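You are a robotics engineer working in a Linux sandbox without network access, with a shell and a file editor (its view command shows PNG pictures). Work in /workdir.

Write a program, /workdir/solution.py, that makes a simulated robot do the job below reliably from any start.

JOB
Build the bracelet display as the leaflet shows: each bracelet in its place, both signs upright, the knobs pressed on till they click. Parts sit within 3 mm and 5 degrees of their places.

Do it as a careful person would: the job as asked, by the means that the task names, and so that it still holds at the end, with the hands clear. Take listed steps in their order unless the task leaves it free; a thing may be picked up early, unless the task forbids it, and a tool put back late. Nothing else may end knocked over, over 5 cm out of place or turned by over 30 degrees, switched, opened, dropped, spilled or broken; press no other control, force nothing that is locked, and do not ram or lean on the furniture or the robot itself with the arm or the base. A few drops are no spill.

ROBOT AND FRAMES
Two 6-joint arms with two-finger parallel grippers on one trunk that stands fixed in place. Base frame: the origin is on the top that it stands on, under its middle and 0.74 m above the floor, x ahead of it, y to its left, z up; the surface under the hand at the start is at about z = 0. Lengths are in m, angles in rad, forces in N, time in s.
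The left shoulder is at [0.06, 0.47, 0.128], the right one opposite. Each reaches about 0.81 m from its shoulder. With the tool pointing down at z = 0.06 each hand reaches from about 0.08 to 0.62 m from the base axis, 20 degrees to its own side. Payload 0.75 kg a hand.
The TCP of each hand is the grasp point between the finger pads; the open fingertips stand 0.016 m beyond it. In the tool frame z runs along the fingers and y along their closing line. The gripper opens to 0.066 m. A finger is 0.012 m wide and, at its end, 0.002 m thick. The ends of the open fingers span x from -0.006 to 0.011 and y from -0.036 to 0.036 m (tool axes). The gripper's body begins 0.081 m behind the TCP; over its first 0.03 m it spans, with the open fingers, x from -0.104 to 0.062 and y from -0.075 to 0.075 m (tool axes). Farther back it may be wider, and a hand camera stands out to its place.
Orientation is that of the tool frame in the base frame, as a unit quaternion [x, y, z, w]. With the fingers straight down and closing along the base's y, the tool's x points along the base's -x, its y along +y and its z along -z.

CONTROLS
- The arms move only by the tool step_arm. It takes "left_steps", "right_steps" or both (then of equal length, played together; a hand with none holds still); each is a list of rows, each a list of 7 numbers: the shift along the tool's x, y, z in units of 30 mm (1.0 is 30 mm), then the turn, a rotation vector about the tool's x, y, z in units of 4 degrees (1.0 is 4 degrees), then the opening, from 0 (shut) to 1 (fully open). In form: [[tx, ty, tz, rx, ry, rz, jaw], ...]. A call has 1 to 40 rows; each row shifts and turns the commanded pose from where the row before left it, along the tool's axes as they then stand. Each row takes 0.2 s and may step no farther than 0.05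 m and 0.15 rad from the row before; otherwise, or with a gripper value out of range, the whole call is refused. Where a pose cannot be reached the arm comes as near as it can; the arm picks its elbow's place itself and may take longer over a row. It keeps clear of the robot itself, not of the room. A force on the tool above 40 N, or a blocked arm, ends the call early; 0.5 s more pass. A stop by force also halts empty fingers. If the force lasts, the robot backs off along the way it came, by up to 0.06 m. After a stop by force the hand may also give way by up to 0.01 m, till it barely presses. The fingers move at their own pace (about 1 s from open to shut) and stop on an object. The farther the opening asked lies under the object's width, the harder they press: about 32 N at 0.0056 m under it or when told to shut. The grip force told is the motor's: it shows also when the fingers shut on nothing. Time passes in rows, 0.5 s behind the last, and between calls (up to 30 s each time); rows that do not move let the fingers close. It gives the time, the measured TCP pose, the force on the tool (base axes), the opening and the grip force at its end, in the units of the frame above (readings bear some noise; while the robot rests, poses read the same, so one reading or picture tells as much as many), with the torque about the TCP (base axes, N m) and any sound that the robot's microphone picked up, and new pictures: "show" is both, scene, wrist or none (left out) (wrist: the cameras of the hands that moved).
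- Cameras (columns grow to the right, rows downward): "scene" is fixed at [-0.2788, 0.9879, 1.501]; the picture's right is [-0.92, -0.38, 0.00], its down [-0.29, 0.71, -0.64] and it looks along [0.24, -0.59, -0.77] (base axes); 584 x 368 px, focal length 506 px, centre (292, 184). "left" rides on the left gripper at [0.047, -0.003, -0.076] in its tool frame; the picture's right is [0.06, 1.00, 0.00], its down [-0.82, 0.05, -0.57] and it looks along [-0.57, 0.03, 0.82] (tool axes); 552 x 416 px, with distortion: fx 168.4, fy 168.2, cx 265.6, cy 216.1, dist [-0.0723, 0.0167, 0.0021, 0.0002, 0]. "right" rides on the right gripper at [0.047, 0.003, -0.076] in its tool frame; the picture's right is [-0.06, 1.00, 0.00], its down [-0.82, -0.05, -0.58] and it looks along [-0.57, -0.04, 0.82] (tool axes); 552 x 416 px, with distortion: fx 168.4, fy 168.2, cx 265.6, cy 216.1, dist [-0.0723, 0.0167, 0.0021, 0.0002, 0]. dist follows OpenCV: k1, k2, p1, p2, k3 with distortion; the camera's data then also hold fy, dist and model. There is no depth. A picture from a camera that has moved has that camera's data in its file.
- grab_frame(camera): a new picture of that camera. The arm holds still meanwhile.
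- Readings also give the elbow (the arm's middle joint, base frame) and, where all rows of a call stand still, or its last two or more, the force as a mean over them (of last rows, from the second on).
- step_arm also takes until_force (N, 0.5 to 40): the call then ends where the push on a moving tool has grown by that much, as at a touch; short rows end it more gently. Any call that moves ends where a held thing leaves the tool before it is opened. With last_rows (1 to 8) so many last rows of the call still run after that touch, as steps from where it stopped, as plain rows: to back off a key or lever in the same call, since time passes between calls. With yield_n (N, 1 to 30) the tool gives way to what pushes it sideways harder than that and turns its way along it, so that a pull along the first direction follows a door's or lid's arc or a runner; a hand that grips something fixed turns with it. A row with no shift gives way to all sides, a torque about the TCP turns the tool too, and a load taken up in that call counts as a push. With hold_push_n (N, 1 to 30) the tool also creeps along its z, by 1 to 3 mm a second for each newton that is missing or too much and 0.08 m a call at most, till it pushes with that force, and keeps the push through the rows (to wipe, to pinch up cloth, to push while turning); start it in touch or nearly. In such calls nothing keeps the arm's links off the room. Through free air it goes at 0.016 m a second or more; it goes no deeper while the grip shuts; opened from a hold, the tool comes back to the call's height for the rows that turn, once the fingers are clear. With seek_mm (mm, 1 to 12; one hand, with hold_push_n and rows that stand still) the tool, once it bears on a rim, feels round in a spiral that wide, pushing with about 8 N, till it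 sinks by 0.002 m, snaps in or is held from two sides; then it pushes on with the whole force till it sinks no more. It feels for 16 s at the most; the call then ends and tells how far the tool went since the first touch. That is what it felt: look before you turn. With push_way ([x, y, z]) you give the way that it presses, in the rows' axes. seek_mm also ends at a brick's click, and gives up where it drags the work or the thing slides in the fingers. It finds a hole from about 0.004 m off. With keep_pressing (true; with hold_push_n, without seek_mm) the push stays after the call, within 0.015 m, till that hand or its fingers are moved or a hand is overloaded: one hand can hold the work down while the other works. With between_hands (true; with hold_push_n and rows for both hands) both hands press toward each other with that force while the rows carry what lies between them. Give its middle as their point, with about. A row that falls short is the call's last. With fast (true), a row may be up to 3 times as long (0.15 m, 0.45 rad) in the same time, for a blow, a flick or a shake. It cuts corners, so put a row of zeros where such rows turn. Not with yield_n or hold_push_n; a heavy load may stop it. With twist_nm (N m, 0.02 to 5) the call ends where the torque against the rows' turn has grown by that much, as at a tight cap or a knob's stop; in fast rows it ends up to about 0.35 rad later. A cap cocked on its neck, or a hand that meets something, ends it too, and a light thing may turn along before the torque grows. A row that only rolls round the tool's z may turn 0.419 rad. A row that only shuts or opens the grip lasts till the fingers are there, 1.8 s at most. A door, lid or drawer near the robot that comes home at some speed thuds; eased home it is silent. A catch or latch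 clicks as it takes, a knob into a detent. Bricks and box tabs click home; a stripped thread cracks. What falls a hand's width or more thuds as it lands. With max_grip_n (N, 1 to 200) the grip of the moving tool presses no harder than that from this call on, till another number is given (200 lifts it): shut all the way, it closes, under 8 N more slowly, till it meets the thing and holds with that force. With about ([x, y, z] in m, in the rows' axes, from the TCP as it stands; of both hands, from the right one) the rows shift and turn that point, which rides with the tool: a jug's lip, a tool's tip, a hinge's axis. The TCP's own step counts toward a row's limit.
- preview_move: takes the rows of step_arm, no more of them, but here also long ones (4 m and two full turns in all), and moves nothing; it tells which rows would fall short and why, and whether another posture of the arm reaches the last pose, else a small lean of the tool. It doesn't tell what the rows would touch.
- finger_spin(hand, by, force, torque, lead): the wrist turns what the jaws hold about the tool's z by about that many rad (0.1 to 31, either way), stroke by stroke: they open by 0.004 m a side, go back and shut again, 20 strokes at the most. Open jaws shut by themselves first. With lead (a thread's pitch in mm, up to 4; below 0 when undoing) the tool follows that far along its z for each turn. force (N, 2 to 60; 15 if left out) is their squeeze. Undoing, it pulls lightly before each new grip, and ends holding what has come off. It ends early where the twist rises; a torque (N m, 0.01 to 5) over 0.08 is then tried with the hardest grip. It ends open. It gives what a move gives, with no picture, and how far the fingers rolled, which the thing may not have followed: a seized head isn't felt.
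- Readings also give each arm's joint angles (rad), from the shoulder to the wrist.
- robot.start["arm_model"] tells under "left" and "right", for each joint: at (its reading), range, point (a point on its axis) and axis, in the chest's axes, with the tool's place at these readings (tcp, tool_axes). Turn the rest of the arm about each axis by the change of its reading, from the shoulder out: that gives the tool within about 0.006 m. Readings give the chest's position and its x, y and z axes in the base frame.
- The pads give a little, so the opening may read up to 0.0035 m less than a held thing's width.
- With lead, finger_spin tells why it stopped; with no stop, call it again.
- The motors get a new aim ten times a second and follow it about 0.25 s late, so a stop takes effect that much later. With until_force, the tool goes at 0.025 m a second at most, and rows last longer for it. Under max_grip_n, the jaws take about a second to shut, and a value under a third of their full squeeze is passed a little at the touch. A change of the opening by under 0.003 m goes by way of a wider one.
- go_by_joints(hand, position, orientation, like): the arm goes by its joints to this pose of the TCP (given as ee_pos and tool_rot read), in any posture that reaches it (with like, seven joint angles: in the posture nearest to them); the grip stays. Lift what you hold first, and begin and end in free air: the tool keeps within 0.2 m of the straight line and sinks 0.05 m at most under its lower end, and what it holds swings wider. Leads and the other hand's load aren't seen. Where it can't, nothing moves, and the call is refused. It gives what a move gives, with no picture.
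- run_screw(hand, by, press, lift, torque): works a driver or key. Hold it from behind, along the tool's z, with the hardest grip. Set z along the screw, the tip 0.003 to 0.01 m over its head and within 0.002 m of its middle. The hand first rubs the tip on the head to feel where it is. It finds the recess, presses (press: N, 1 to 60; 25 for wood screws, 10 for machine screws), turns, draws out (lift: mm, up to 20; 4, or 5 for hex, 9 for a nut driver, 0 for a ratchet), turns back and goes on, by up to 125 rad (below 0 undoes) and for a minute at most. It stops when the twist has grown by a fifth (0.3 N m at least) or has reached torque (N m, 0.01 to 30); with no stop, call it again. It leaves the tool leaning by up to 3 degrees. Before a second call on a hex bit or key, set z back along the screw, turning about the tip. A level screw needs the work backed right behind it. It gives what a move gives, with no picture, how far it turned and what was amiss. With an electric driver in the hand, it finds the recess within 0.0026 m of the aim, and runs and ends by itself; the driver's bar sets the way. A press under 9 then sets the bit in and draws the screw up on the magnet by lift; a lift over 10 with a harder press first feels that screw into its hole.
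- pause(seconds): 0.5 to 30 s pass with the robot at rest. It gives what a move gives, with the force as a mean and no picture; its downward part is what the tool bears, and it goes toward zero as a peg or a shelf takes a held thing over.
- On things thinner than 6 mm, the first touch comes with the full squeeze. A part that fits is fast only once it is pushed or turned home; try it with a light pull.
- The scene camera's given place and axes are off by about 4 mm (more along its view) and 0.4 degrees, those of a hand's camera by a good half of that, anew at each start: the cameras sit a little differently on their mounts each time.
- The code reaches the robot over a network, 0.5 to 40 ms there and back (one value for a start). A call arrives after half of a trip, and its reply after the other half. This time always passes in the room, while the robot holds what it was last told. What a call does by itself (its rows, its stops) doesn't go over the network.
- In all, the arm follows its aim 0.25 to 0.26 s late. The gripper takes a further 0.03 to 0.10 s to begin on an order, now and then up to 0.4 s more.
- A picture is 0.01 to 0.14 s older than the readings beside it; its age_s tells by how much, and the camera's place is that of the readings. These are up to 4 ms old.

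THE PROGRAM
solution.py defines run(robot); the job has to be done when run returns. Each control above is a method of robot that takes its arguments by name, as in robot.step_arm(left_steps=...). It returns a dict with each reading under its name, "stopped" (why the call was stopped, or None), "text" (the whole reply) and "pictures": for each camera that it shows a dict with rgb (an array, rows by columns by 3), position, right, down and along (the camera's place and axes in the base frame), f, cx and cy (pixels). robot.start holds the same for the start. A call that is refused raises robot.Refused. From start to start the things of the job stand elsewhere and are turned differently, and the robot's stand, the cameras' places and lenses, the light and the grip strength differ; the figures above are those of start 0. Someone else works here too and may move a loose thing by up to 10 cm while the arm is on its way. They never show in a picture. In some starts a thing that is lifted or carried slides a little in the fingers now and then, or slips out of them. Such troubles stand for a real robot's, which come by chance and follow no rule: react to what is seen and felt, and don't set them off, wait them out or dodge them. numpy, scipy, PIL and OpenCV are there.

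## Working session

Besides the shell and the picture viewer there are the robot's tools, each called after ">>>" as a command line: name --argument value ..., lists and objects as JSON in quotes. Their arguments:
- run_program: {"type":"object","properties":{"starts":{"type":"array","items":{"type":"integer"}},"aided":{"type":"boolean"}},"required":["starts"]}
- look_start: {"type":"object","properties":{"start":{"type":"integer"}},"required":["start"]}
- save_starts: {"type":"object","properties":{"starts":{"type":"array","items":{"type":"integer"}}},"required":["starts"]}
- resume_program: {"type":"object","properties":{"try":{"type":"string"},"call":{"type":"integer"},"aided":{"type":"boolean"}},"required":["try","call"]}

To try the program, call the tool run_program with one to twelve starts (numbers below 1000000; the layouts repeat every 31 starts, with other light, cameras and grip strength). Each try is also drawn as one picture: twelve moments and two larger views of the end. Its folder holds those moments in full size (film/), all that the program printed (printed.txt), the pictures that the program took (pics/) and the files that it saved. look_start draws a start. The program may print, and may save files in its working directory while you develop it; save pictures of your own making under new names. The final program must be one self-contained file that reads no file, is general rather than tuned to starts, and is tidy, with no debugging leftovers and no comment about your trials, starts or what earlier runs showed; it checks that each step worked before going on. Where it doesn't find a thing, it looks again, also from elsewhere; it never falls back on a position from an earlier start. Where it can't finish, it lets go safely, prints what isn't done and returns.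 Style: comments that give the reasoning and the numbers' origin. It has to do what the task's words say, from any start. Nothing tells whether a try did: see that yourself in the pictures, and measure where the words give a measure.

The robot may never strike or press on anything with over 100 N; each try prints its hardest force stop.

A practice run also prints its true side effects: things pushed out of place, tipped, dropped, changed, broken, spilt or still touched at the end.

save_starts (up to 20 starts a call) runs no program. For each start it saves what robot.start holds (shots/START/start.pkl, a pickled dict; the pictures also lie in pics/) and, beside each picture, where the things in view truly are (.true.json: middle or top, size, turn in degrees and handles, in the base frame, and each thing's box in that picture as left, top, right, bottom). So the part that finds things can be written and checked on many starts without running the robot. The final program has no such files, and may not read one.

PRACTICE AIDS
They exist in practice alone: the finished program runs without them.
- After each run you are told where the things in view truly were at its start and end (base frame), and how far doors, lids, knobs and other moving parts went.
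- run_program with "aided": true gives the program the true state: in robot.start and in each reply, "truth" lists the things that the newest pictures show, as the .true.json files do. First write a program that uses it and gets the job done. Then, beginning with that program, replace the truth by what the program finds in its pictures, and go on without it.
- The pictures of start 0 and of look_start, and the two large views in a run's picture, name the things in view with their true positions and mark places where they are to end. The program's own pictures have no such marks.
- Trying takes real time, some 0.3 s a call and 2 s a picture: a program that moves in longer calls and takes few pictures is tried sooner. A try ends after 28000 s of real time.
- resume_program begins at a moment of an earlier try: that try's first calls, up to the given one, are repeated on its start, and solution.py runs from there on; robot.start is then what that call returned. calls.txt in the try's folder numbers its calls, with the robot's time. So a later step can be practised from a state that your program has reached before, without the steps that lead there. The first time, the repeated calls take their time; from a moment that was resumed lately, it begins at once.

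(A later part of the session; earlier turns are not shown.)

```bash
cd /workdir; cat src/30_arm.py src/50_world.py
```

```text
# ------------------------------------------------------------------ an arm

class Interrupted(Exception):
    """A step can't go on as it was planned."""


class Arm:
    """Kinematics and motion. Joint angles are as the motors read them; poses are the true ones."""

    JOINTS = [0, 1, 3, 4, 5, 6]      # the third of the seven listed joints does not move
    COUNT = 0.0015                   # rad: one step of an encoder
    GIVE = np.array([4, 3.5, 3.5, 14, 14, 14]) / 1000      # rad per N m, from how far the joints sag under the arm's weight

    def __init__(self, robot, side):
        self.robot, self.side = robot, side
        start = robot.start
        model = start["arm_model"][side]
        points = np.array(model["point"])
        self.shoulder = points[1] + start["chest position"]
        upper = points[3] - points[1]
        self.upper, self.fore = np.linalg.norm(upper), np.linalg.norm(points[5] - points[3])
        self.hand = np.linalg.norm(model["tcp"] - points[5])
        self.sign = np.where([1, 0, 0, 1, 0, 1], np.sign(model["axis"][0][2]), 1.0)      # the left arm is mirrored
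        waist = self.sign[0] * model["at"][0]
        self.crook = np.arctan2(upper[:2] @ [np.cos(waist), np.sin(waist)], upper[2]) - model["at"][1]
        self.limits = np.array(model["range"])[self.JOINTS]
        self.offsets = np.zeros(6)      # true angles less read ones; calibration finds them
        self.heard = []
        self.take(start)
        # The task's figures for the camera's mount; calibration refines it.
        self.given_mount = shift(47 * MM, 2.9 * MM * self.sign[0], -75.4 * MM)
        self.given_mount[:3, :3] = Rotation.from_matrix(np.array(
            [[-0.06, -0.817, -0.5736], [0.9982, -0.049, -0.0348], [0, -0.5746, 0.8184]])
            * np.outer([1, self.sign[0], 1], [self.sign[0], 1, 1])).as_matrix()
        self.mount = self.given_mount
        self.aim = self.command = self.joints
        self.command_known = False
        self.way = np.ones(6)           # which way each joint was last driven; 0: it is to stay where it is
        self.learnt = np.zeros((2, 6))  # what the lag has beyond the usual, for each way
        self.jaw, self.parked = 1.0, False
        self.part = self.held = None    # what is in the fingers, and its pose in the tool's axes

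    def take(self, reply):
        self.reply = reply
        joints = np.array(reply[self.side + "_joint angles"])[self.JOINTS]
        # The tool's pose is told more finely than the angles (0.1 mm against 1.5 mrad), so it is used to refine them.
        pose = shift(*reply[self.side + "_ee_pos"])
        pose[:3, :3] = Rotation.from_quat(reply[self.side + "_tool_rot"]).as_matrix()
        gaps = difference(self.forward(joints + 1e-6 * np.eye(7, 6, -1)), pose) / np.repeat([0.1 * MM, 0.7e-3], 3)
        slopes = (gaps[1:] - gaps[0]) / 1e-6
        self.joints = joints - np.linalg.solve(slopes @ slopes.T + np.eye(6) / 1.5e-3 ** 2, slopes @ gaps[0])
        self.opening = reply[self.side + "_grip_width"]
        self.heard += [reply["heard"]] if "heard" in reply else []

    def forward(self, angles):
        q = np.moveaxis(angles * self.sign, -1, 0)
        return (shift(*self.shoulder) @ turn(2, q[0]) @ turn(1, q[1] + self.crook) @ shift(z=self.upper)
                @ turn(1, q[2] - self.crook) @ shift(z=self.fore)
                @ turn(2, q[3]) @ turn(1, q[4]) @ turn(2, q[5]) @ shift(z=self.hand))

    def tool(self, joints=None):
        return self.forward((self.joints if joints is None else joints) + self.offsets)

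    def balls(self, joints, opening, load=None):
        """Balls round the hand with its load (given in tool axes), and round the forearm and the upper arm."""
        finger = FINGER_BALLS + [0, opening / 2, 0, 0]
        tool = self.tool(joints)
        hand = moved(tool, np.vstack([finger, finger * [1, -1, 1, 1], PALM_BALLS] + ([] if load is None else [load])))
        elbow = apply(shift(*self.shoulder) @ turn(2, self.sign[0] * joints[..., 0]) @ turn(1, joints[..., 1] + self.crook), self.upper * UP)
        wrist = apply(tool, -self.hand * UP)
        links = [np.insert(a + share * (b - a), 3, 0.04, -1) for a, b in ((wrist, elbow), (elbow, self.shoulder)) for share in (0.2, 0.4, 0.6, 0.8, 1)]
        return hand, np.stack(links[:5], -2), np.stack(links[5:], -2)

    def solve(self, pose):
        """Joints (elbow up) for the pose(s), and the room left to the nearest limit in rad; below 0: out of reach."""
        wrist = pose[..., :3, 3] - self.hand * pose[..., :3, 2] - self.shoulder
        waist, radius = np.arctan2(wrist[..., 1], wrist[..., 0]), np.hypot(wrist[..., 0], wrist[..., 1])
        cosine = ((wrist ** 2).sum(-1) - self.upper ** 2 - self.fore ** 2) / (2 * self.upper * self.fore)
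        bend = np.arccos(np.clip(cosine, -1, 1))
        rise = np.arctan2(radius, wrist[..., 2]) - np.arctan2(self.fore * np.sin(bend), self.upper + self.fore * np.cos(bend))
        rest = turn(1, -rise - bend) @ turn(2, -waist) @ pose
        joints = self.sign * np.stack([waist, rise - self.crook, bend + self.crook, np.arctan2(rest[..., 1, 2], rest[..., 0, 2]),
                                       np.arccos(np.clip(rest[..., 2, 2], -1, 1)), np.arctan2(rest[..., 2, 1], -rest[..., 2, 0])], -1)
        joints = joints - self.offsets
        room = np.minimum(joints - self.limits[:, 0], self.limits[:, 1] - joints).min(-1) - 0.06      # 0.06: the largest lag
        # A nearly straight elbow or wrist turns small moves into wide swings.
        room = np.minimum(room, np.minimum((np.where(cosine < 1, bend, 1 - cosine) - 0.4) / 3, joints[..., 4] - 0.3))
        return joints, np.minimum(room, 1.9 - np.abs(joints[..., 3]))

    def raised(self, joints, height, inwards=0.0):
        """The posture with the tool that much higher; drawn in towards the shoulder as far as is asked, or needed."""
        tool = self.tool(joints)
        for back in np.arange(inwards, 0.2, 0.02):
            found, room = self.solve(shift(*(height * UP - back * unit(tool[:3, 3] - self.shoulder) * [1, 1, 0])) @ tool)
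            if room > -0.05 and np.abs(found - joints).max() < 1.5:
                return found
        return joints

    def lag(self, joints, way):
        """How far a command has to lead the joints that are driven this way: sag and friction, as measured in free air."""
        radius = self.upper * np.sin(joints[1] + self.crook) + self.fore * np.sin(joints[1] + joints[2])
        sag = np.array([0, -49 * radius, -5, 0, 0, 0])
        friction = np.array([3, 11 + 17 * radius, 9, 3, 3, 3.5])
        return (sag + way * friction) / 1000 + (self.learnt * [1 + way, 1 - way]).sum(0) / 2

    def rows_to(self, command):
        """The rows that take the commanded pose to these joint angles."""
        for count in itertools.count(int(np.abs(command - self.command).sum() / 0.3) + 1):
            poses = self.forward(np.linspace(self.command, command, count + 1))
            steps = inverse(poses[:-1]) @ poses[1:]
            shifts, turns = steps[:, :3, 3], Rotation.from_matrix(steps[:, :3, :3]).as_rotvec()
            if np.linalg.norm(shifts, axis=1).max() < 0.045 and np.linalg.norm(turns, axis=1).max() < 0.14:      # a row's limits
                break
        rows = np.c_[shifts / 0.03, turns / (4 * DEG), np.full(count, self.jaw)].tolist()
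        self.command = command
        return rows

    def send(self, rows, **options):
        for first in range(0, len(rows), 40):
            last_part = first + 40 >= len(rows)
            self.take(self.robot.step_arm(**{self.side + "_steps": rows[first:first + 40]}, **(options if last_part else {})))
            if self.reply["stopped"] or "short" in self.reply["text"]:
                self.lose_command()
                raise Interrupted(self.reply["stopped"] or "a pose was not reached")

    def lose_command(self):
        """The robot has moved the commanded pose by itself: guess it, until anchor() sets it anew."""
        self.command = self.joints + (self.lag(self.joints, self.way) + self.lag(self.joints, -self.way)) / 2
        self.command_known = False

    def anchor(self):
        """Rows are relative; go_by_joints is absolute, so it makes the commanded pose known. Free air only."""
        if not self.command_known:
            pose = self.forward(self.command)
            try:
                self.take(self.robot.go_by_joints(hand=self.side, position=pose[:3, 3].tolist(), like=np.insert(self.command, 2, 0).tolist(),
                                                  orientation=Rotation.from_matrix(pose[:3, :3]).as_quat().tolist()))
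                self.command_known = not self.reply["stopped"]
            except self.robot.Refused:
                pass

    def follow(self, path, still=0, **options):
        """Drive through these joint angles, each joint led by its lag."""
        rows, last, self.aim = [], self.joints, path[-1]
        for joints in path:
            moving = np.abs(joints - last) > self.COUNT
            self.way = np.where(moving, np.sign(joints - last), self.way)
            last = np.where(moving, joints, last)
            rows += self.rows_to(joints + self.lag(joints, self.way))
        self.send(rows + [[0.0] * 6 + [float(self.jaw)]] * still, **options)

    def line(self, pose, step=0.02, start=None):
        """Joints along the straight line to the pose."""
        start = self.tool() if start is None else start
        way = difference(pose, start)
        count = int(max(np.linalg.norm(way[:3]) / step, np.linalg.norm(way[3:]) / 0.12)) + 1
        joints, room = self.solve(np.array([nudged(start, way * k / count) for k in range(1, count + 1)]))
        if room.min() < -0.05 or np.abs(np.diff(joints, axis=0)).max(initial=0) > 1:
            raise Interrupted("a pose is out of reach")
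        return joints

    def rise(self, height):
        """Straight up, as far as the arm reaches."""
        for step in np.diff(np.linspace(0, height, int(height / 0.04) + 2)):
            self.follow(np.linspace(self.joints, self.raised(self.joints, step), 4)[1:])

    def settle(self, pose, point=TIP):
        """Come to rest with this point of the tool within 0.5 mm of its place, and 1.5 mm of its height; gives the error left.

        What is left in free air is lag that wasn't allowed for, and is learnt; not so if the tool stays too high: that is a touch.
        """
        before, held_up = self.learnt.copy(), 0
        for _ in range(12):
            self.learnt = np.clip(self.learnt + 0.5 * np.array([self.way > 0, self.way < 0]) * (self.aim - self.joints), -0.015, 0.015)
            error = apply(self.tool(), point) - apply(pose, point)
            held_up = held_up + 1 if error[2] > 1.5 * MM else 0
            off = np.hypot(*error[:2]) if abs(error[2]) < 1.5 * MM else np.inf
            if held_up == 5:
                self.learnt = before
            if held_up == 5 or off < 0.5 * MM:
                break
            aim = self.solve(pose)[0]
            if off < 3 * MM:      # the large joints stick, and then jump by 2 mm: they are relieved, and the wrist does the rest
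                levers = (apply(self.tool(self.joints + 1e-6 * np.eye(6)[3:5]), point) - apply(self.tool(), point))[:, :2] / 1e-6
                aim[:5] = self.joints[:5] - np.r_[0, 0, 0, np.linalg.solve(levers.T, error[:2])]
                self.way = self.way * (np.abs(aim - self.joints) > self.COUNT)
            self.follow([aim])
        return error

    def press(self, pose, force):
        """Press straight down from this pose. A command that just lay lower would push outwards too, as the joints give unequally."""
        joints = self.solve(pose)[0]
        levers = (self.tool(joints) - self.tool(joints + 1e-6 * np.eye(6)))[:, 2, 3] / 1e-6
        self.way = np.where(np.abs(levers) > 0.02, np.sign(levers), self.way)
        self.send(self.rows_to(joints + self.lag(joints, self.way) + self.GIVE * levers * force))

    def grip(self, opening, still=1, **options):
        self.jaw = np.clip(opening / FULL_OPENING, 0, 1)
        self.send([[0.0] * 6 + [float(self.jaw)]] * still, **options)

    def look(self):
        return View(self.robot.grab_frame(camera=self.side)["pictures"][self.side], self)


# ------------------------------------------------------------------ keeping clear

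class World:
    """The things that have been found, the clutter that is left over, and ways for the arms between them."""

    MARGIN = 25 * MM      # a hand under way strays from its path by up to half of this
    TRUNK = [Solid(0, 50, radius=55), Solid(0, 100, radius=35), Solid(0, 900, radius=25, x=-5)]
    FOOT = [Solid(0, 30, radius=105), Solid(0, 160, radius=50)]      # of an arm

    def __init__(self, arms):
        self.arms, self.things, self.clutter = arms, [], None

    def known(self, *but):
        return [thing for thing in self.things if thing.pose is not None and thing not in but]

    def carve(self, views):
        """Clutter is the space up to 6 cm high which no picture shows to be bare table or a known thing."""
        table = grid(*WORK_AREA, 0.01).reshape(-1, 3)
        points = np.vstack([table + z * UP for z in np.arange(0.005, 0.06, 0.01)])
        free, seen = np.zeros((2, len(points)), bool)
        for view in views:
            pixels = view.project(points)
            shown = view.shows(pixels)
            strange = cv2.erode(np.uint8(TABLE.map(view) < 0.3) & (view.covered(self.known()) == 0), np.ones((3, 3), np.uint8))
            free |= shown & (view.read(strange, pixels) == 0)
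            seen |= shown
        standing = np.logical_and.accumulate((seen & ~free).reshape(-1, len(table))).ravel()
        self.clutter = cKDTree(np.vstack([points[standing], [0, 0, -1]]))

    def gaps(self, arm, joints, opening, load=None, but=(), at_work=False):
        """For each posture, the distance that the arm keeps from each obstacle; the last is the table.

        At work the fingers move slowly and are meant to come close, so their distances count up to fourfold.
        """
        hand, forearm, upper = arm.balls(joints, opening, load)
        both = np.concatenate([hand, forearm], -2)
        low, high = both[..., :2].reshape(-1, 2).min(0), both[..., :2].reshape(-1, 2).max(0)

        weights = np.ones(both.shape[-2])
        if at_work:
            weights[:2 * len(FINGER_BALLS)] = np.tile(np.interp(FINGER_BALLS[:, 2] / MM, [-60, -20, 12], [1.5, 2, 4]), 2)

        def to_solids(solids, pose, balls=both):
            return np.min([((solid.distance(pose, balls[..., :3]) - balls[..., 3]) * weights[:balls.shape[-2]]).min(-1) for solid in solids], 0)

        def to_balls(others, balls):
            return (np.linalg.norm(balls[..., None, :3] - others[..., None, :, :3], axis=-1) - balls[..., None, 3] - others[..., None, :, 3]).min((-1, -2))

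        def doubtful(gap):
            """What is only surmised is avoided, but bars the way only from 4 cm deep on."""
            return 5 * MM + np.where(gap > 0, gap, gap / 8)

        # The robot keeps these balls off a point of the arm's foot: there preview_move begins to refuse.
        guard = moved(arm.tool(joints), np.array([(0, side * (opening / MM / 2 + 4), -38, 151) for side in (-1, 1)] + [(-11, 0, -108, 182)]) * MM)
        gaps = [to_solids(self.TRUNK, np.eye(4)), to_solids(self.FOOT, shift(*arm.shoulder[:2]), hand), to_balls(upper[..., 1:, :], hand),
                to_balls(np.array([[*arm.shoulder[:2], 35 * MM, 0]]), guard)]
        if not at_work:      # before an arm sets to work, the other one makes way
            other, = (a for a in self.arms if a is not arm)
            gaps.append(to_balls(np.vstack(other.balls(other.joints, other.opening))[::3], both[..., ::2, :]) - 0.04)
        for thing in self.known(*but):
            if isinstance(thing, Leaflet):      # other cards may stand in a row with it
                wall = -apply(inverse(thing.pose @ turn(1, Leaflet.LEAN)), both[..., :3])[..., 0] - both[..., 3]
                wall = np.maximum(wall.clip(-0.01 if at_work else 3 * MM), both[..., 2] - 0.3)      # it never bars the way
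                gaps += [to_solids(thing.solids, thing.pose), doubtful(wall.min(-1))]
            elif np.linalg.norm(thing.pose[:2, 3] - thing.pose[:2, 3].clip(low, high)) < 0.2:
                gaps.append(to_solids(thing.solids, thing.pose))
        if self.clutter is not None:
            distances = self.clutter.query(hand[..., :3], distance_upper_bound=0.08)[0].clip(0, 1) - hand[..., 3] - 5 * MM
            gaps.append(doubtful(np.maximum(distances, distances * weights[:hand.shape[-2]]).min(-1)))
        return np.stack(gaps + [(hand[..., 2] - hand[..., 3]).min(-1)], -1)

    def cost(self, arm, poses, opening, but=()):
        """How ill each tool pose suits the arm: 0 with room all round, infinite out of reach or in a collision."""
        joints, room = arm.solve(poses)
        room, cost = np.where(poses[..., 2, 2] < 0, room, -1), np.full(room.shape, np.inf)      # the fingers never point up
        if (room > 0).any():
            gaps = self.gaps(arm, joints[room > 0], opening, None, but, True)
            crowding = sum(weight * (np.maximum(1 - gaps[:, :-1] / near, 0) ** 2).sum(-1) for weight, near in ((4, self.MARGIN), (10, 8 * MM)))
            cost[room > 0] = np.where(gaps.min(-1) > 0, crowding + np.maximum(1 - room[room > 0] / 0.3, 0) ** 2, np.inf)
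        return cost

    def route(self, arm, goal):
        """Joint angles to pass through: straight if that is clear, else with both ends raised, and drawn in if need be."""
        load = None if arm.part is None else moved(arm.held, np.vstack([solid.balls() for solid in arm.part.solids]))
        best, best_lack = None, np.inf
        ways = [(0, 0)] + [(height, inwards) for inwards in (0, 0.06, 0.12) for height in (0.04, 0.08, 0.13, 0.19)]
        for height, inwards in ways:
            corners = [arm.joints] + [arm.raised(end, height, inwards) for end in (arm.joints, goal) if height] + [goal]
            path = np.vstack([np.linspace(a, b, int(np.abs(b - a) @ [25, 25, 20, 10, 10, 6]) + 2) for a, b in zip(corners, corners[1:])])
            gaps = self.gaps(arm, path, arm.opening, load, [arm.part])
            # Near its ends the way may be as narrow as they are.
            tips = arm.tool(path)[:, :3, 3]
            wanted = np.minimum(*(gaps[end] + 0.3 * np.linalg.norm(tips - tips[end], axis=1)[:, None] for end in (0, -1)))
            lacks = (np.minimum(wanted, self.MARGIN) - gaps).max(0).clip(0)
            lack = np.linalg.norm(lacks)
            if lack < best_lack - 1 * MM and lacks.max() < 18 * MM:
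                best, best_lack = corners[1:], lack
            if lack < 3 * MM:
                break
        if best is None:
            raise Interrupted("no clear way")
        return best

    def free_spots(self, thing, pose=np.eye(4), count=10):
        """Places on the table with room for the thing in this pose, above all those between the arms."""
        spots = grid((0.1, -0.36), (0.5, 0.22), 0.02).reshape(-1, 3) + 8 * MM * UP
        fixed = [(solid, shift(*arm.shoulder[:2])) for arm in self.arms for solid in self.FOOT] + [(self.TRUNK[0], np.eye(4))]
        solids = fixed + [(solid, other.pose) for other in self.known(thing) for solid in other.solids]
        room = np.min([solid.distance(pose, spots) for solid, pose in solids] + [self.clutter.query(spots)[0]], 0)
        room -= np.linalg.norm(apply(pose, np.vstack(thing.hull()))[:, :2], axis=1).max()
        merit = np.where(room > 10 * MM, np.minimum(room, 0.05) - 0.15 * np.abs(spots[:, 1]), -np.inf)
        for _ in range(count):
            if merit.max() > -np.inf:
                spot = spots[merit.argmax()]
                merit[np.linalg.norm(spots - spot, axis=1) < 0.07] = -np.inf
                yield spot[:2]


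# ------------------------------------------------------------------ choosing arm and grasp

class Move:
    """One carry: the arm takes the part with this grip, at this yaw and lean, to the goal. That is a pose on the table or,
    if the part is to be fitted into something, one in the base's axes."""

    def __init__(self, cost, hand, index, goal, fitted, final):
        self.cost, (self.arm, self.grip), self.index, self.goal, self.fitted, self.final = cost, hand, index, goal, fitted, final
        self.grasp, self.approach = self.grip.grasps[index], self.grip.approaches[index]


def plan(world, part, base):
    """The next move towards the part's place. Its first grip is the best; the others are for awkward cases."""
    if part.fallen():
        return tipping_move(world, part)
    move = cheapest_move(world, part, base, part.grips[:1])
    if move.cost > 6 and len(part.grips) > 1:
        move = cheapest_move(world, part, base, part.grips)
    return move


def grasp_costs(world, part, hand, pose, rise=None, among=...):
    """For each of the grip's grasps, or those among them, how ill it suits the arm with the part at this pose, and above that."""
    (arm, grip), up = hand, rise or part.rise(hand[1])
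    stops = [(1, 0, grip.grasps), (0.3, up / 2, grip.approaches), (0.15, up, grip.approaches), (0.15, up, grip.grasps)]
    return sum(weight * world.cost(arm, shift(z=z) @ pose @ poses[among], grip.opening, [part]) for weight, z, poses in stops)


def taking_costs(world, part, hand):
    costs = grasp_costs(world, part, hand, part.pose)
    for tried, index in part.failed:
        costs[index] += 1.5 * (tried == hand)
    return costs


def tipping_move(world, part):
    """A part that has fallen over is stood up on the table, a quarter turn at a time. If no hand can come at it low enough
    for that, it is first carried to where one can."""
    hands = [(arm, part.tipping) for arm in world.arms]
    spots = list(world.free_spots(part, part.falls[0], 6)) or [part.pose[:2, 3]]
    standing = np.array([flat(*spot, yaw) for spot in spots for yaw in YAWS[::2]])[:, None]
    goals, rest, moves = np.vstack([standing] + [standing @ fall for fall in part.falls]), [np.zeros(len(standing))], []
    for k, fall in enumerate(part.falls):      # what the next quarter turn would cost from there, and 6 for each one to come
        among = [12, 0], [2 * k, 2 * k + 1]
        rest.append(np.min([grasp_costs(world, part, hand, standing @ fall, among=among).min(1) for hand in hands], 0) + 6 * (k + 1))
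    for hand in hands:
        takes = taking_costs(world, part, hand)
        among = takes.argmin(0), np.arange(len(TIPPING))      # the best yaw for each lean
        total = takes[among] + grasp_costs(world, part, hand, goals, among=among) + np.concatenate(rest)[:, None]
        goal, lean = np.unravel_index(total.argmin(), total.shape)
        moves.append(Move(total.min(), hand, (among[0][lean], lean), goals[goal, 0], False, False))
    return min(moves, key=lambda move: move.cost)


def cheapest_move(world, part, base, grips):
    """If no arm can well take the part to its place in one carry, it is first set down where the rest is easy."""
    hands = list(itertools.product(world.arms, grips))

    def costs(pose, rise=None):
        return {hand: grasp_costs(world, part, hand, pose, rise) for hand in hands}

    def carry(hand, take, put, turn_steps):
        """The cheapest grasp where the part is turned by so many steps of YAWS: its cost and its index."""
        total = take + np.roll(put, -turn_steps, 0) + hand[1].dislike
        return total.min(), np.unravel_index(total.argmin(), total.shape)

    takes, puts = {hand: taking_costs(world, part, hand) for hand in hands}, costs(base @ part.place, part.depth + 20 * MM)
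    moves = [Move(cost, hand, index, part.place @ turn(2, YAWS[k]), True, True)
             for hand in hands for k in part.turns for cost, index in [carry(hand, takes[hand], puts[hand], k)]]
    if min(move.cost for move in moves) > min(map(np.min, takes.values())) + min(map(np.min, puts.values())) + 3:
        fitted = part.slots is not None
        for stop in part.slots if fitted else [flat(*spot) for spot in world.free_spots(part)]:
            there = costs(base @ stop if fitted else stop)
            for k in part.turns if fitted else range(len(YAWS)):
                rest = min(carry(hand, np.roll(there[hand], -k, 0), puts[hand], j)[0] for hand in hands for j in part.turns)
                moves += [Move(cost + rest + 2.5, hand, index, stop @ turn(2, YAWS[k]), fitted, False)
                          for hand in hands for cost, index in [carry(hand, takes[hand], there[hand], k)]]
    return min(moves, key=lambda move: move.cost)
```

```bash
cd /workdir; cat src/60_eyes.py; cat dev/main.py; cat mk.sh dev/sum.sh build.py
```

```text
# ------------------------------------------------------------------ finding the things

class Eyes:
    """Looks with the hand cameras, and keeps the world up to date."""

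    SURVEY = [(0.34, 0), (0.16, -12), (0.47, 12)]    # x and lean of the hand: together they show the arm's half of the table
    ASIDE = [0, 0.07, -0.07]                         # each further survey is made from elsewhere

    def __init__(self, robot):
        self.robot = robot
        self.arms = [Arm(robot, "right"), Arm(robot, "left")]
        self.world, self.calibration = World(self.arms), Calibration(self.arms)
        self.base, self.leaflet, self.holder, self.parts = Base("base"), Leaflet("leaflet"), Holder("sign holder"), parts_in_order()
        self.world.things = [self.base, self.leaflet, self.holder] + self.parts

    def travel(self, arm, pose):
        """Through free air to the pose."""
        joints, room = arm.solve(pose)
        if room < -0.05:
            raise Interrupted("a pose is out of reach")
        arm.parked = False
        arm.anchor()
        arm.follow(self.world.route(arm, joints), still=1)

    def clear_way(self, arm=None):
        """Every other arm goes aside, and is high enough there to be clear of all that stands on the table."""
        for other in self.arms:
            if other is not arm and not other.parked:
                self.travel(other, hand_pose([0.26, 0.45 * np.sign(other.shoulder[1]), 0.26]))
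                other.parked = True

    def look_from(self, arm, pose):
        """A list with the picture from this pose; an empty one if the arm can't get there."""
        if pose is None:
            return []
        try:
            self.clear_way(arm)
            self.travel(arm, pose)
        except Interrupted:
            return []
        return [arm.look()]

    @staticmethod
    def bearing(arm, point):
        return np.arctan2(*(point - arm.shoulder)[1::-1])

    def vantage(self, arm, point, bearings, lean, spins, lowest=0.115):
        """The best pose near this one from which the camera looks at the point; angles in degrees, and the bearing counts from
        the shoulder's. The fingertips stay above the lowest height: that of the tallest loose part, wherever that may be."""
        off, bearing, spin, farther = (a.ravel() for a in np.meshgrid([0, 10, -10, 20, -20], bearings, spins, np.arange(0, 0.1, 0.03)))
        distance = 0.1 + farther + max(lowest - point[2], 0.04)
        poses = (flat(*point[:2], bearing * DEG + self.bearing(arm, point), point[2]) @ turn(1, np.pi - (lean + off) * DEG)
                 @ turn(2, spin * DEG) @ shift(-40 * MM, 0, 76 * MM - distance))      # the camera sits 76 mm behind the TCP, and 47 mm aside
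        costs = (self.world.cost(arm, poses, arm.opening, [arm.part])
                 + np.abs(off) / 20 + np.abs(bearing - bearing[0]) / 100 + np.abs(spin - spin[0]) / 200 + 10 * farther)
        costs[apply(poses, TIP)[:, 2] < lowest] = np.inf
        return poses[costs.argmin()] if costs.min() < 4 else None

    def survey(self, arm, aside):
        """Pictures of the arm's half of the table, from 0.24 m up."""
        y = (-0.29 if arm.side == "right" else 0.16) + aside
        for x, lean in self.SURVEY:
            yield from self.look_from(arm, hand_pose([x, y, 0.24], 0, lean * DEG))

    def find(self, thing, views, low=WORK_AREA[0], high=WORK_AREA[1]):
        """Search the pictures for a thing on the table."""
        others = [other for other in self.world.known(thing) if not (thing is self.base and other.mounted or
                                                                     thing is self.holder and isinstance(other, Sign))]
        levels = [0] + [22 * MM] * (isinstance(thing, Part) and thing.taken_from is not None)      # it may have fallen on the base
        places = [place for level in levels if views for stencils, yaws in thing.patterns()
                  for place in search(views, thing.paint, stencils, yaws, low, high, others, level=level)
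                  if not level or self.base.solids[0].distance(self.base.pose, place[1][:3, 3] - 10 * MM * UP) < 0]
        found = []
        for score, place in places:
            near = [view for view in views if view.shows(view.project(apply(place, lathe([(15, 10)], 6)))).any()]
            near = sorted(near, key=lambda view: np.linalg.norm(view.pose[:3, 3] - place[:3, 3]))[:3]
            taken = any(solid.distance(other.pose, place[:3, 3] + 5 * MM * UP) < 0 for other in others for solid in other.solids)
            if near and not taken and score > max(0.3, 0.7 * max(score for score, _ in places)):
                pose, support = thing.recognise(near, place, others)
                found += [(support + 0.3 * score, pose)] * int(support > thing.enough)
        if found:
            self.locate(thing, max(found, key=lambda item: item[0])[1])
        return bool(found)

    def locate(self, thing, pose):
        """Note the thing's pose, and that of the parts which stand on it."""
        thing.pose = pose
        for part in self.parts:
            if thing is self.base and part.mounted:
                part.pose = pose @ part.place
            elif thing is self.holder and isinstance(part, Sign) and not part.mounted:
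                part.pose = pose @ Holder.SLOTS[part.name]

    def look_around(self, thing, arm, lowest=0.115):
        """Look for the thing round the spot where it was last seen; it is moved by 10 cm at most, or has fallen there."""
        spot, views = thing.last_seen, []
        for bearing, lean in ((0, 10), (60, 25), (-60, 25)):
            new = self.look_from(arm, self.vantage(arm, spot, bearing, lean, [0, 45, -45], lowest))
            views += new
            if new and len(views) > 1 and self.find(thing, views, spot[:2] - 0.15, spot[:2] + 0.15):
                return True
        return False

    def look_for(self, thing):
        """Look for a thing that isn't where it was: round that spot with either arm, then all over the table."""
        if thing.last_seen is not None:
            for arm in sorted(self.arms, key=lambda arm: np.linalg.norm(arm.shoulder - thing.last_seen)):
                if self.look_around(thing, arm):
                    return True
        return any(self.find(thing, [view for arm in self.arms for view in self.survey(arm, aside)]) for aside in self.ASIDE[::-1])

    def calibrate(self, arm, view):
        """Use this picture of the base to calibrate the arm."""
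        def best(guesses):
            return max((Fit(self.base, guess, [view], [0.03] * 3 + [0.1] * 3, 16) for guess in guesses), key=lambda fit: fit.support)

        fit = None if self.base.pose is None else best([self.base.pose])
        if fit is None or fit.support < 0.7:
            fit = best([guess for _, place in search([view], WALNUT, Base.stencils, Base.yaws, *WORK_AREA, count=2)
                        for guess in self.base.guesses(place)])
        if fit.support < 0.7 or fit.shown < 80:
            return False
        # An arm that isn't calibrated yet sees the base up to 4 cm off; beyond that it has been moved.
        if self.base.pose is None or np.linalg.norm((fit.pose - self.base.pose)[:2, 3]) > (0.02 if self.calibration.pictures(arm) else 0.045):
            self.calibration.places.append(np.r_[fit.pose[:2, 3], heading(fit.pose)])
        self.calibration.see_base(view, fit)
        self.base.pose = self.calibration.base()
        return True

    def begin(self):
        """Calibrate both arms, and find the things."""
        views = []
        for arm in self.arms:
            self.calibration.see_fingers(View(self.robot.start["pictures"][arm.side], arm))
        for arm in self.arms:
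            for aside in self.ASIDE:
                for view in self.survey(arm, aside):
                    views.append(view)
                    if not self.calibration.pictures(arm):
                        self.calibrate(arm, view)
                if self.base.pose is not None:
                    break
            else:
                raise Interrupted("the base is not to be found")
            if self.leaflet.pose is None:
                self.find(self.leaflet, [view.update() for view in views])
            # Postures that differ in every joint, mirrored for the left arm; the last four are spares.
            for bearing, lean, spin in ((0, 10, 70), (-30, 45, -140), (30, 45, -70), (70, 45, -70), (0, -10, 0), (30, 45, 140), (-70, 45, 70),
                                        (-30, 25, 0), (0, 45, 0), (45, 20, 0), (0, 25, -70)):
                if self.calibration.pictures(arm) < 8:
                    pose = self.vantage(arm, self.base.pose[:3, 3] + 0.02 * UP, arm.sign[0] * bearing, lean, [arm.sign[0] * spin], 0.14)
                    for view in self.look_from(arm, pose):
                        self.calibrate(arm, view)
            if self.calibration.pictures(arm) < 3:
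                raise Interrupted(f"the {arm.side} hand's camera doesn't get to see the base")
        views = [view.update() for view in views]
        for thing in sorted(self.world.things[1:], key=lambda thing: isinstance(thing, (Bracelet, Knob))):      # the large ones first
            if not isinstance(thing, Sign):
                self.find(thing, views)
        self.world.carve(views)

# dev harness: logging by wrapping, checkpoints, truth comparison, overlays
RESUME = None
STOP = 99
SKIP = ()
_st = {'k': 0, 'n0': 0}
_print = print
def print(*a): say('!!', *a)
def _v(x): return '[' + ' '.join('%.1f' % v for v in np.ravel(x)) + ']'
def _d(d): return _v(d[:3] * 1e3) + _v(d[3:] / DEG)
def _overlay(what, thing, pose, views):
    k = _st['k'] = _st['k'] + 1; ims = []
    for view in views:
        im = cv2.resize(view.rgb[..., ::-1].copy(), None, fx=2, fy=2, interpolation=cv2.INTER_CUBIC)
        for pieces, _ in thing.faces:
            for p in view.outline(pieces, pose, view.hidden)[1]: cv2.circle(im, tuple(np.rint((p * 2 + .5) * 16).astype(int)), 12, (0, 255, 0), -1, cv2.LINE_AA, 4)
        ims.append(im)
    cv2.imwrite('o%03d_%s_%s.jpg' % (k, what, thing.name.split()[0]), np.hstack(ims), [1, 85])
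    job = _st['job']
    _st['rb'].note('dev', what=what, thing=thing.name, pose=pose, k=k, n=len(views), side=view.arm.side, offsets=view.arm.offsets, mount=view.arm.mount,
                   things=[(t.pose, t.mounted) for t in job.world.things], held=view.arm.held)
    return k
def _truth(thing, pose):
    t = _st['rb'].truth; b = [x for x in t if x['name'] == 'display base']
    if b: _st['b'] = b[0]
    ts = [x for x in t if x['name'] == thing.name]
    if not ts or 'b' not in _st: return ''
    b = _st['b']; M = _st['job'].base.pose @ inverse(flat(b['centre'][0], b['centre'][1], (b['yaw'] + 90) * DEG))
    h = np.vstack(thing.hull()); c = apply(pose, (h.min(0) + h.max(0)) / 2)
    x = min(ts, key=lambda x: np.linalg.norm(apply(M, np.array(x['centre'])) - c))
    yaw = wrap(heading(M) + x['yaw'] * DEG - heading(pose))
    return ' T%s' % _v((apply(M, np.array(x['centre'])) - c) * 1e3) + ('' if isinstance(thing, (Roll, Knob)) else 'y%.0f' % ((yaw if isinstance(thing, Bracelet) else wrap(2 * yaw) / 2) / DEG)) + ('t%d' % x['tilt'] if x['tilt'] else '')
def _wrap(cls, name):
    def deco(f):
        old = getattr(cls, name) if cls else globals()[name]
        new = lambda *a, **k: f(old, *a, **k)
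        setattr(cls, name, new) if cls else globals().__setitem__(name, new)
    return deco
def _measure(old, self, views, pose, others, reach, spreads=None):
    p, s = old(self, views, pose, others, reach, spreads)
    if isinstance(self, Underside): self = _st["job"].parts[9]
    if spreads and not isinstance(self, Base):
        what = 'base' if isinstance(self, Base) else 'last' if spreads == [SNUG] else 'look'
        k = _overlay(what, self, p, views)
        say(' %s#%d %.2f' % (what, k, s), _d(difference(p, pose)) + (_truth(self, p) if what == 'look' else ''))
    return p, s
_wrap(Thing, 'measure')(_measure); _wrap(Bracelet, 'measure')(_measure)
@_wrap(Job, 'see_base')
def _(old, job, views):
    b = job.base.pose; F = globals()['Fit']; fits = []
    globals()['Fit'] = lambda *a, **k: fits.append(F(*a, **k)) or fits[-1]
    try: r = old(job, views)
    finally: globals()['Fit'] = F
    k = _overlay('base', job.base, job.base.pose, views); d = difference(job.base.pose, flat(*b[:2, 3], heading(b)))
    say(' base#%d' % k, '/'.join('%.2f' % f.support for f in fits), _v(d[:3] * 1e3)); return r
def _held(old, self, view, held, others, lifted):
    _st['s'] = None; F = globals()['Fit']; fits = []
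    globals()['Fit'] = lambda *a, **k: fits.append(F(*a, **k)) or fits[-1]
    try: p = old(self, view, held, others, lifted)
    finally: globals()['Fit'] = F
    k = _overlay('held', self, view.tool @ p, [view]); s = fits[0].support if fits else _st['s']
    near = np.linalg.norm((view.tool @ p - _st['job'].base.pose)[:2, 3]) < .09
    say(' held#%d' % k, '%.2f' % s if s else '', '' if lifted else 'w%.1f' % (view.opening * 1e3), _d(difference(p, held)) + (_truth(self, view.tool @ p) if near else '')); return p
for _c in (Part, Bracelet, Knob): _wrap(_c, 'measure_held')(_held)
del _c
@_wrap(Braid, 'follow')
def _(old, *a):
    r = old(*a); _st['s'] = r[1]; return r
@_wrap(Arm, 'settle')
def _(old, *a, **k):
    e = old(*a, **k)
    if np.hypot(*e[:2]) > .7e-3 or abs(e[2]) > 1.5e-3: say(' settle', _v(e * 1e3))
    return e
@_wrap(Job, 'feel_down')
def _(old, job, arm, goal):
    hs = []; f = arm.follow
    def g(path, **k):
        f(path, **k); hs.append(('o' if len(path) > 1 else '') + '%.0f' % (job.height(arm, goal) * 1e3))
    arm.follow = g
    try: return old(job, arm, goal)
    finally: del arm.follow; say(' feel', *hs)
@_wrap(Job, 'release')
def _(old, job, move, goal):
    arm = move.arm; say(' release', _v((arm.tool() @ arm.held - goal)[:3, 3] * 1e3), *arm.heard); arm.heard.clear(); return old(job, move, goal)
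@_wrap(None, 'plan')
def _(old, world, part, base):
    m = old(world, part, base)
    say('%s c%d %s g%d y%.0f l%.0f $%.1f %s' % (part.name.split()[0], _st['rb'].n + _st['n0'], m.arm.side[0], (part.grips + [m.grip]).index(m.grip), YAWS[m.index[0]] / DEG, m.grip.leans[m.index[1]], m.cost, '' if m.final else 'relay%s t%.0f' % (_v(m.goal[:2, 3] * 1e3), tilt(m.goal) / DEG))); return m
@_wrap(Job, 'find')
def _(old, job, thing, *a, **k):
    r = old(job, thing, *a, **k)
    if _st.get('begun') or not r: say('!! find', thing.name, r and _v(thing.pose[:3, 3] * 1e3) + _truth(thing, thing.pose))
    return r
@_wrap(Job, 'begin')
def _(old, job):
    if not RESUME:
        _st['job'] = job; old(job)
        say('begin', [job.calibration.pictures(a) for a in job.arms], len(job.calibration.places))
    else:
        u = _pickle.Unpickler(open('%s/ck%02d.pkl' % RESUME[:2], 'rb')); u.persistent_load = lambda k: globals()[k]
        job.__dict__.update(u.load().__dict__); job.robot = rb = _st['rb']; _st['job'] = job; _st['n0'] = RESUME[2]; job.share_out = lambda: 0
        for a in job.arms: a.robot = rb; a.take(rb.start)
        for p, q in zip(job.parts, parts_in_order()):
            if not p.mounted: p.__dict__.update({k: v for k, v in q.__dict__.items() if k != 'pose'})
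    _st['begun'] = True
@_wrap(Job, 'mount')
def _(old, job, part):
    n = job.parts.index(part)
    if n >= STOP or n in SKIP or part.mounted: return
    checkpoint(job, _st['rb'], n); old(job, part)
DROP = ()
@_wrap(Job, 'deliver')
def _(old, job, move):
    arm, part = move.arm, move.arm.part; n = job.parts.index(part)
    if n in DROP and not getattr(part, 'dropped', 0):      # fault injection
        part.dropped = 1; rng = np.random.default_rng(int(abs(job.base.pose[0, 3]) * 1e6) + n)
        a, b = arm.tool(), shift(z=part.depth + 20 * MM) @ job.base.pose @ move.goal @ inverse(arm.held)
        for _ in range(30):
            f = rng.uniform(0, .8); at = nudged(a, difference(b, a) * f); yaw = rng.uniform(0, 6.3)
            at = nudged(at, np.r_[0, 0, .01, .7 * np.cos(yaw), .7 * np.sin(yaw), 0]); at[2, 3] = max(a[2, 3], min(at[2, 3], .13))
            if job.world.cost(arm, at[None], arm.opening, [part])[0] < 1:
                job.travel(arm, at); arm.grip(66 * MM, 3); arm.grip(0, 3); say('!! DROP', part.name, '%.1f' % f, _v(at[:3, 3] * 1e3)); raise Interrupted('injected drop')
    return old(job, move)
def checkpoint(job, rb, n):
    keep = job.robot; job.robot = None; so = job.__dict__.pop('share_out', 0)
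    for a in job.arms: a.robot = None; a.reply = None
    ev = job.calibration.evidence; job.calibration.evidence = []
    with open('ck%02d.pkl' % n, 'wb') as f:
        p = _pickle.Pickler(f); names = {id(v): k for k, v in globals().items() if isinstance(v, type) and v.__module__ == __name__}
        p.persistent_id = lambda o: names.get(id(o)); p.dump(job)
    job.robot = keep; job.calibration.evidence = ev
    for a in job.arms: a.robot = keep
    say('CHECKPOINT', n, 'call', rb.n + _st['n0'], 't', rb.t, 'cpu %.0f' % _time.process_time())
@_wrap(None, 'run')
def _(old, robot):
    rb = _st['rb'] = Logged(robot)
    try: old(rb)
    finally:
        _st['t'] = rb.t; r = rb.grab_frame(camera='scene'); say('END t', _st.get('t'), 'cpu %.0f' % _time.process_time())

        say('VERDICT', verdict(rb.truth))
def verdict(t):
    b = [x for x in t if x['name'] == 'display base']
    if not b: return 'no truth'
    B = flat(b[0]['centre'][0], b[0]['centre'][1], (b[0]['yaw'] + 90) * DEG); out = []
    for p in parts_in_order():
        G = B @ p.place; ts = [x for x in t if x['name'] == p.name]
        if not ts: out.append(p.name[:4] + '?'); continue
        x = min(ts, key=lambda x: np.linalg.norm(x['centre'][:2] - G[:2, 3]))
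        c = np.array(x['centre']); yaw = x['yaw'] * DEG
        if isinstance(p, Bracelet): c[:2] -= 0.003 * np.array([np.cos(yaw), np.sin(yaw)])
        dy = wrap((yaw - heading(G)) * len(p.turns)) / len(p.turns) / DEG * (len(p.turns) < 24)
        out.append('%s %.1f/%.0f/%.0f/%d' % (p.name[:4], np.linalg.norm(c[:2] - G[:2, 3]) * 1e3, (x['foot_top_z'][0] - G[2, 3]) * 1e3, dy, x['tilt']))
    return ' '.join(out)
#!/bin/bash
# mk.sh [STOP [rundir checkpoint]] : dev build
cd /workdir
echo "STOP = ${1:-99}" > dev/conf.py
if [ -n "$2" ]; then c=$(grep "^CHECKPOINT $3 " $2/out.txt | head -1 | cut -d' ' -f4); echo "RESUME = ('/workdir/$2', $3, $c)" >> dev/conf.py; echo call $c; fi
[ -n "$SKIP" ] && echo "SKIP = $SKIP" >> dev/conf.py
[ -n "$DROP" ] && echo "DROP = $DROP" >> dev/conf.py
[ -n "$PER" ] && echo "import os as _os; globals().update(($PER).get(int(_os.getcwd().split('start')[-1]), {}))" >> dev/conf.py
python3 build.py dev/logtail.py dev/main.py dev/conf.py dev/guard.py && python3 -c "import ast;ast.parse(open('solution.py').read())"
#!/bin/bash
# short summary of runs: troubles, carries per part, verdict
for r in "$@"; do echo "== $r $(grep -h '^END' $r/out.txt) carries: $(grep -v '^ \|^CHECK\|^!!\|^END\|^VERD\|^begin' $r/out.txt | cut -c1-2 | uniq -c | awk '{printf "%s%s ", $2, $1}')"
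grep '^!!\|Error\|Traceback' $r/out.txt | grep -v 'is built\|find .* False' | cut -c1-110 | uniq -c | sed 's/^ *1 //' | head -${N:-8}
grep -h VERDICT $r/out.txt | python3 -c "
import sys,re
for l in sys.stdin:
    it=re.findall(r'(\w+) +(\S+)/(\S+)/(\S+)/(\S+)',l); bad=[x for x in it if (float(x[1])**2+float(x[2])**2)**.5>2.4 or abs(float(x[3]))>3 or float(x[4])>1]
    print('   rings',*[x[1] for x in it[2:8]],'| flagged:',*['%s %s/%s/%s/%s'%x for x in bad[:4]],re.findall(r'\w+\?',l) or '')"
done
import glob,sys
src=''.join(open(f).read() for f in sorted(glob.glob('/workdir/src/*.py')))
open('/workdir/dev/prog.py','w').write(src)
if len(sys.argv)>1:
    open('/workdir/solution.py','w').write(src+(''.join(open(f).read() for f in sys.argv[1:]) if sys.argv[1]!='final' else ''))
```

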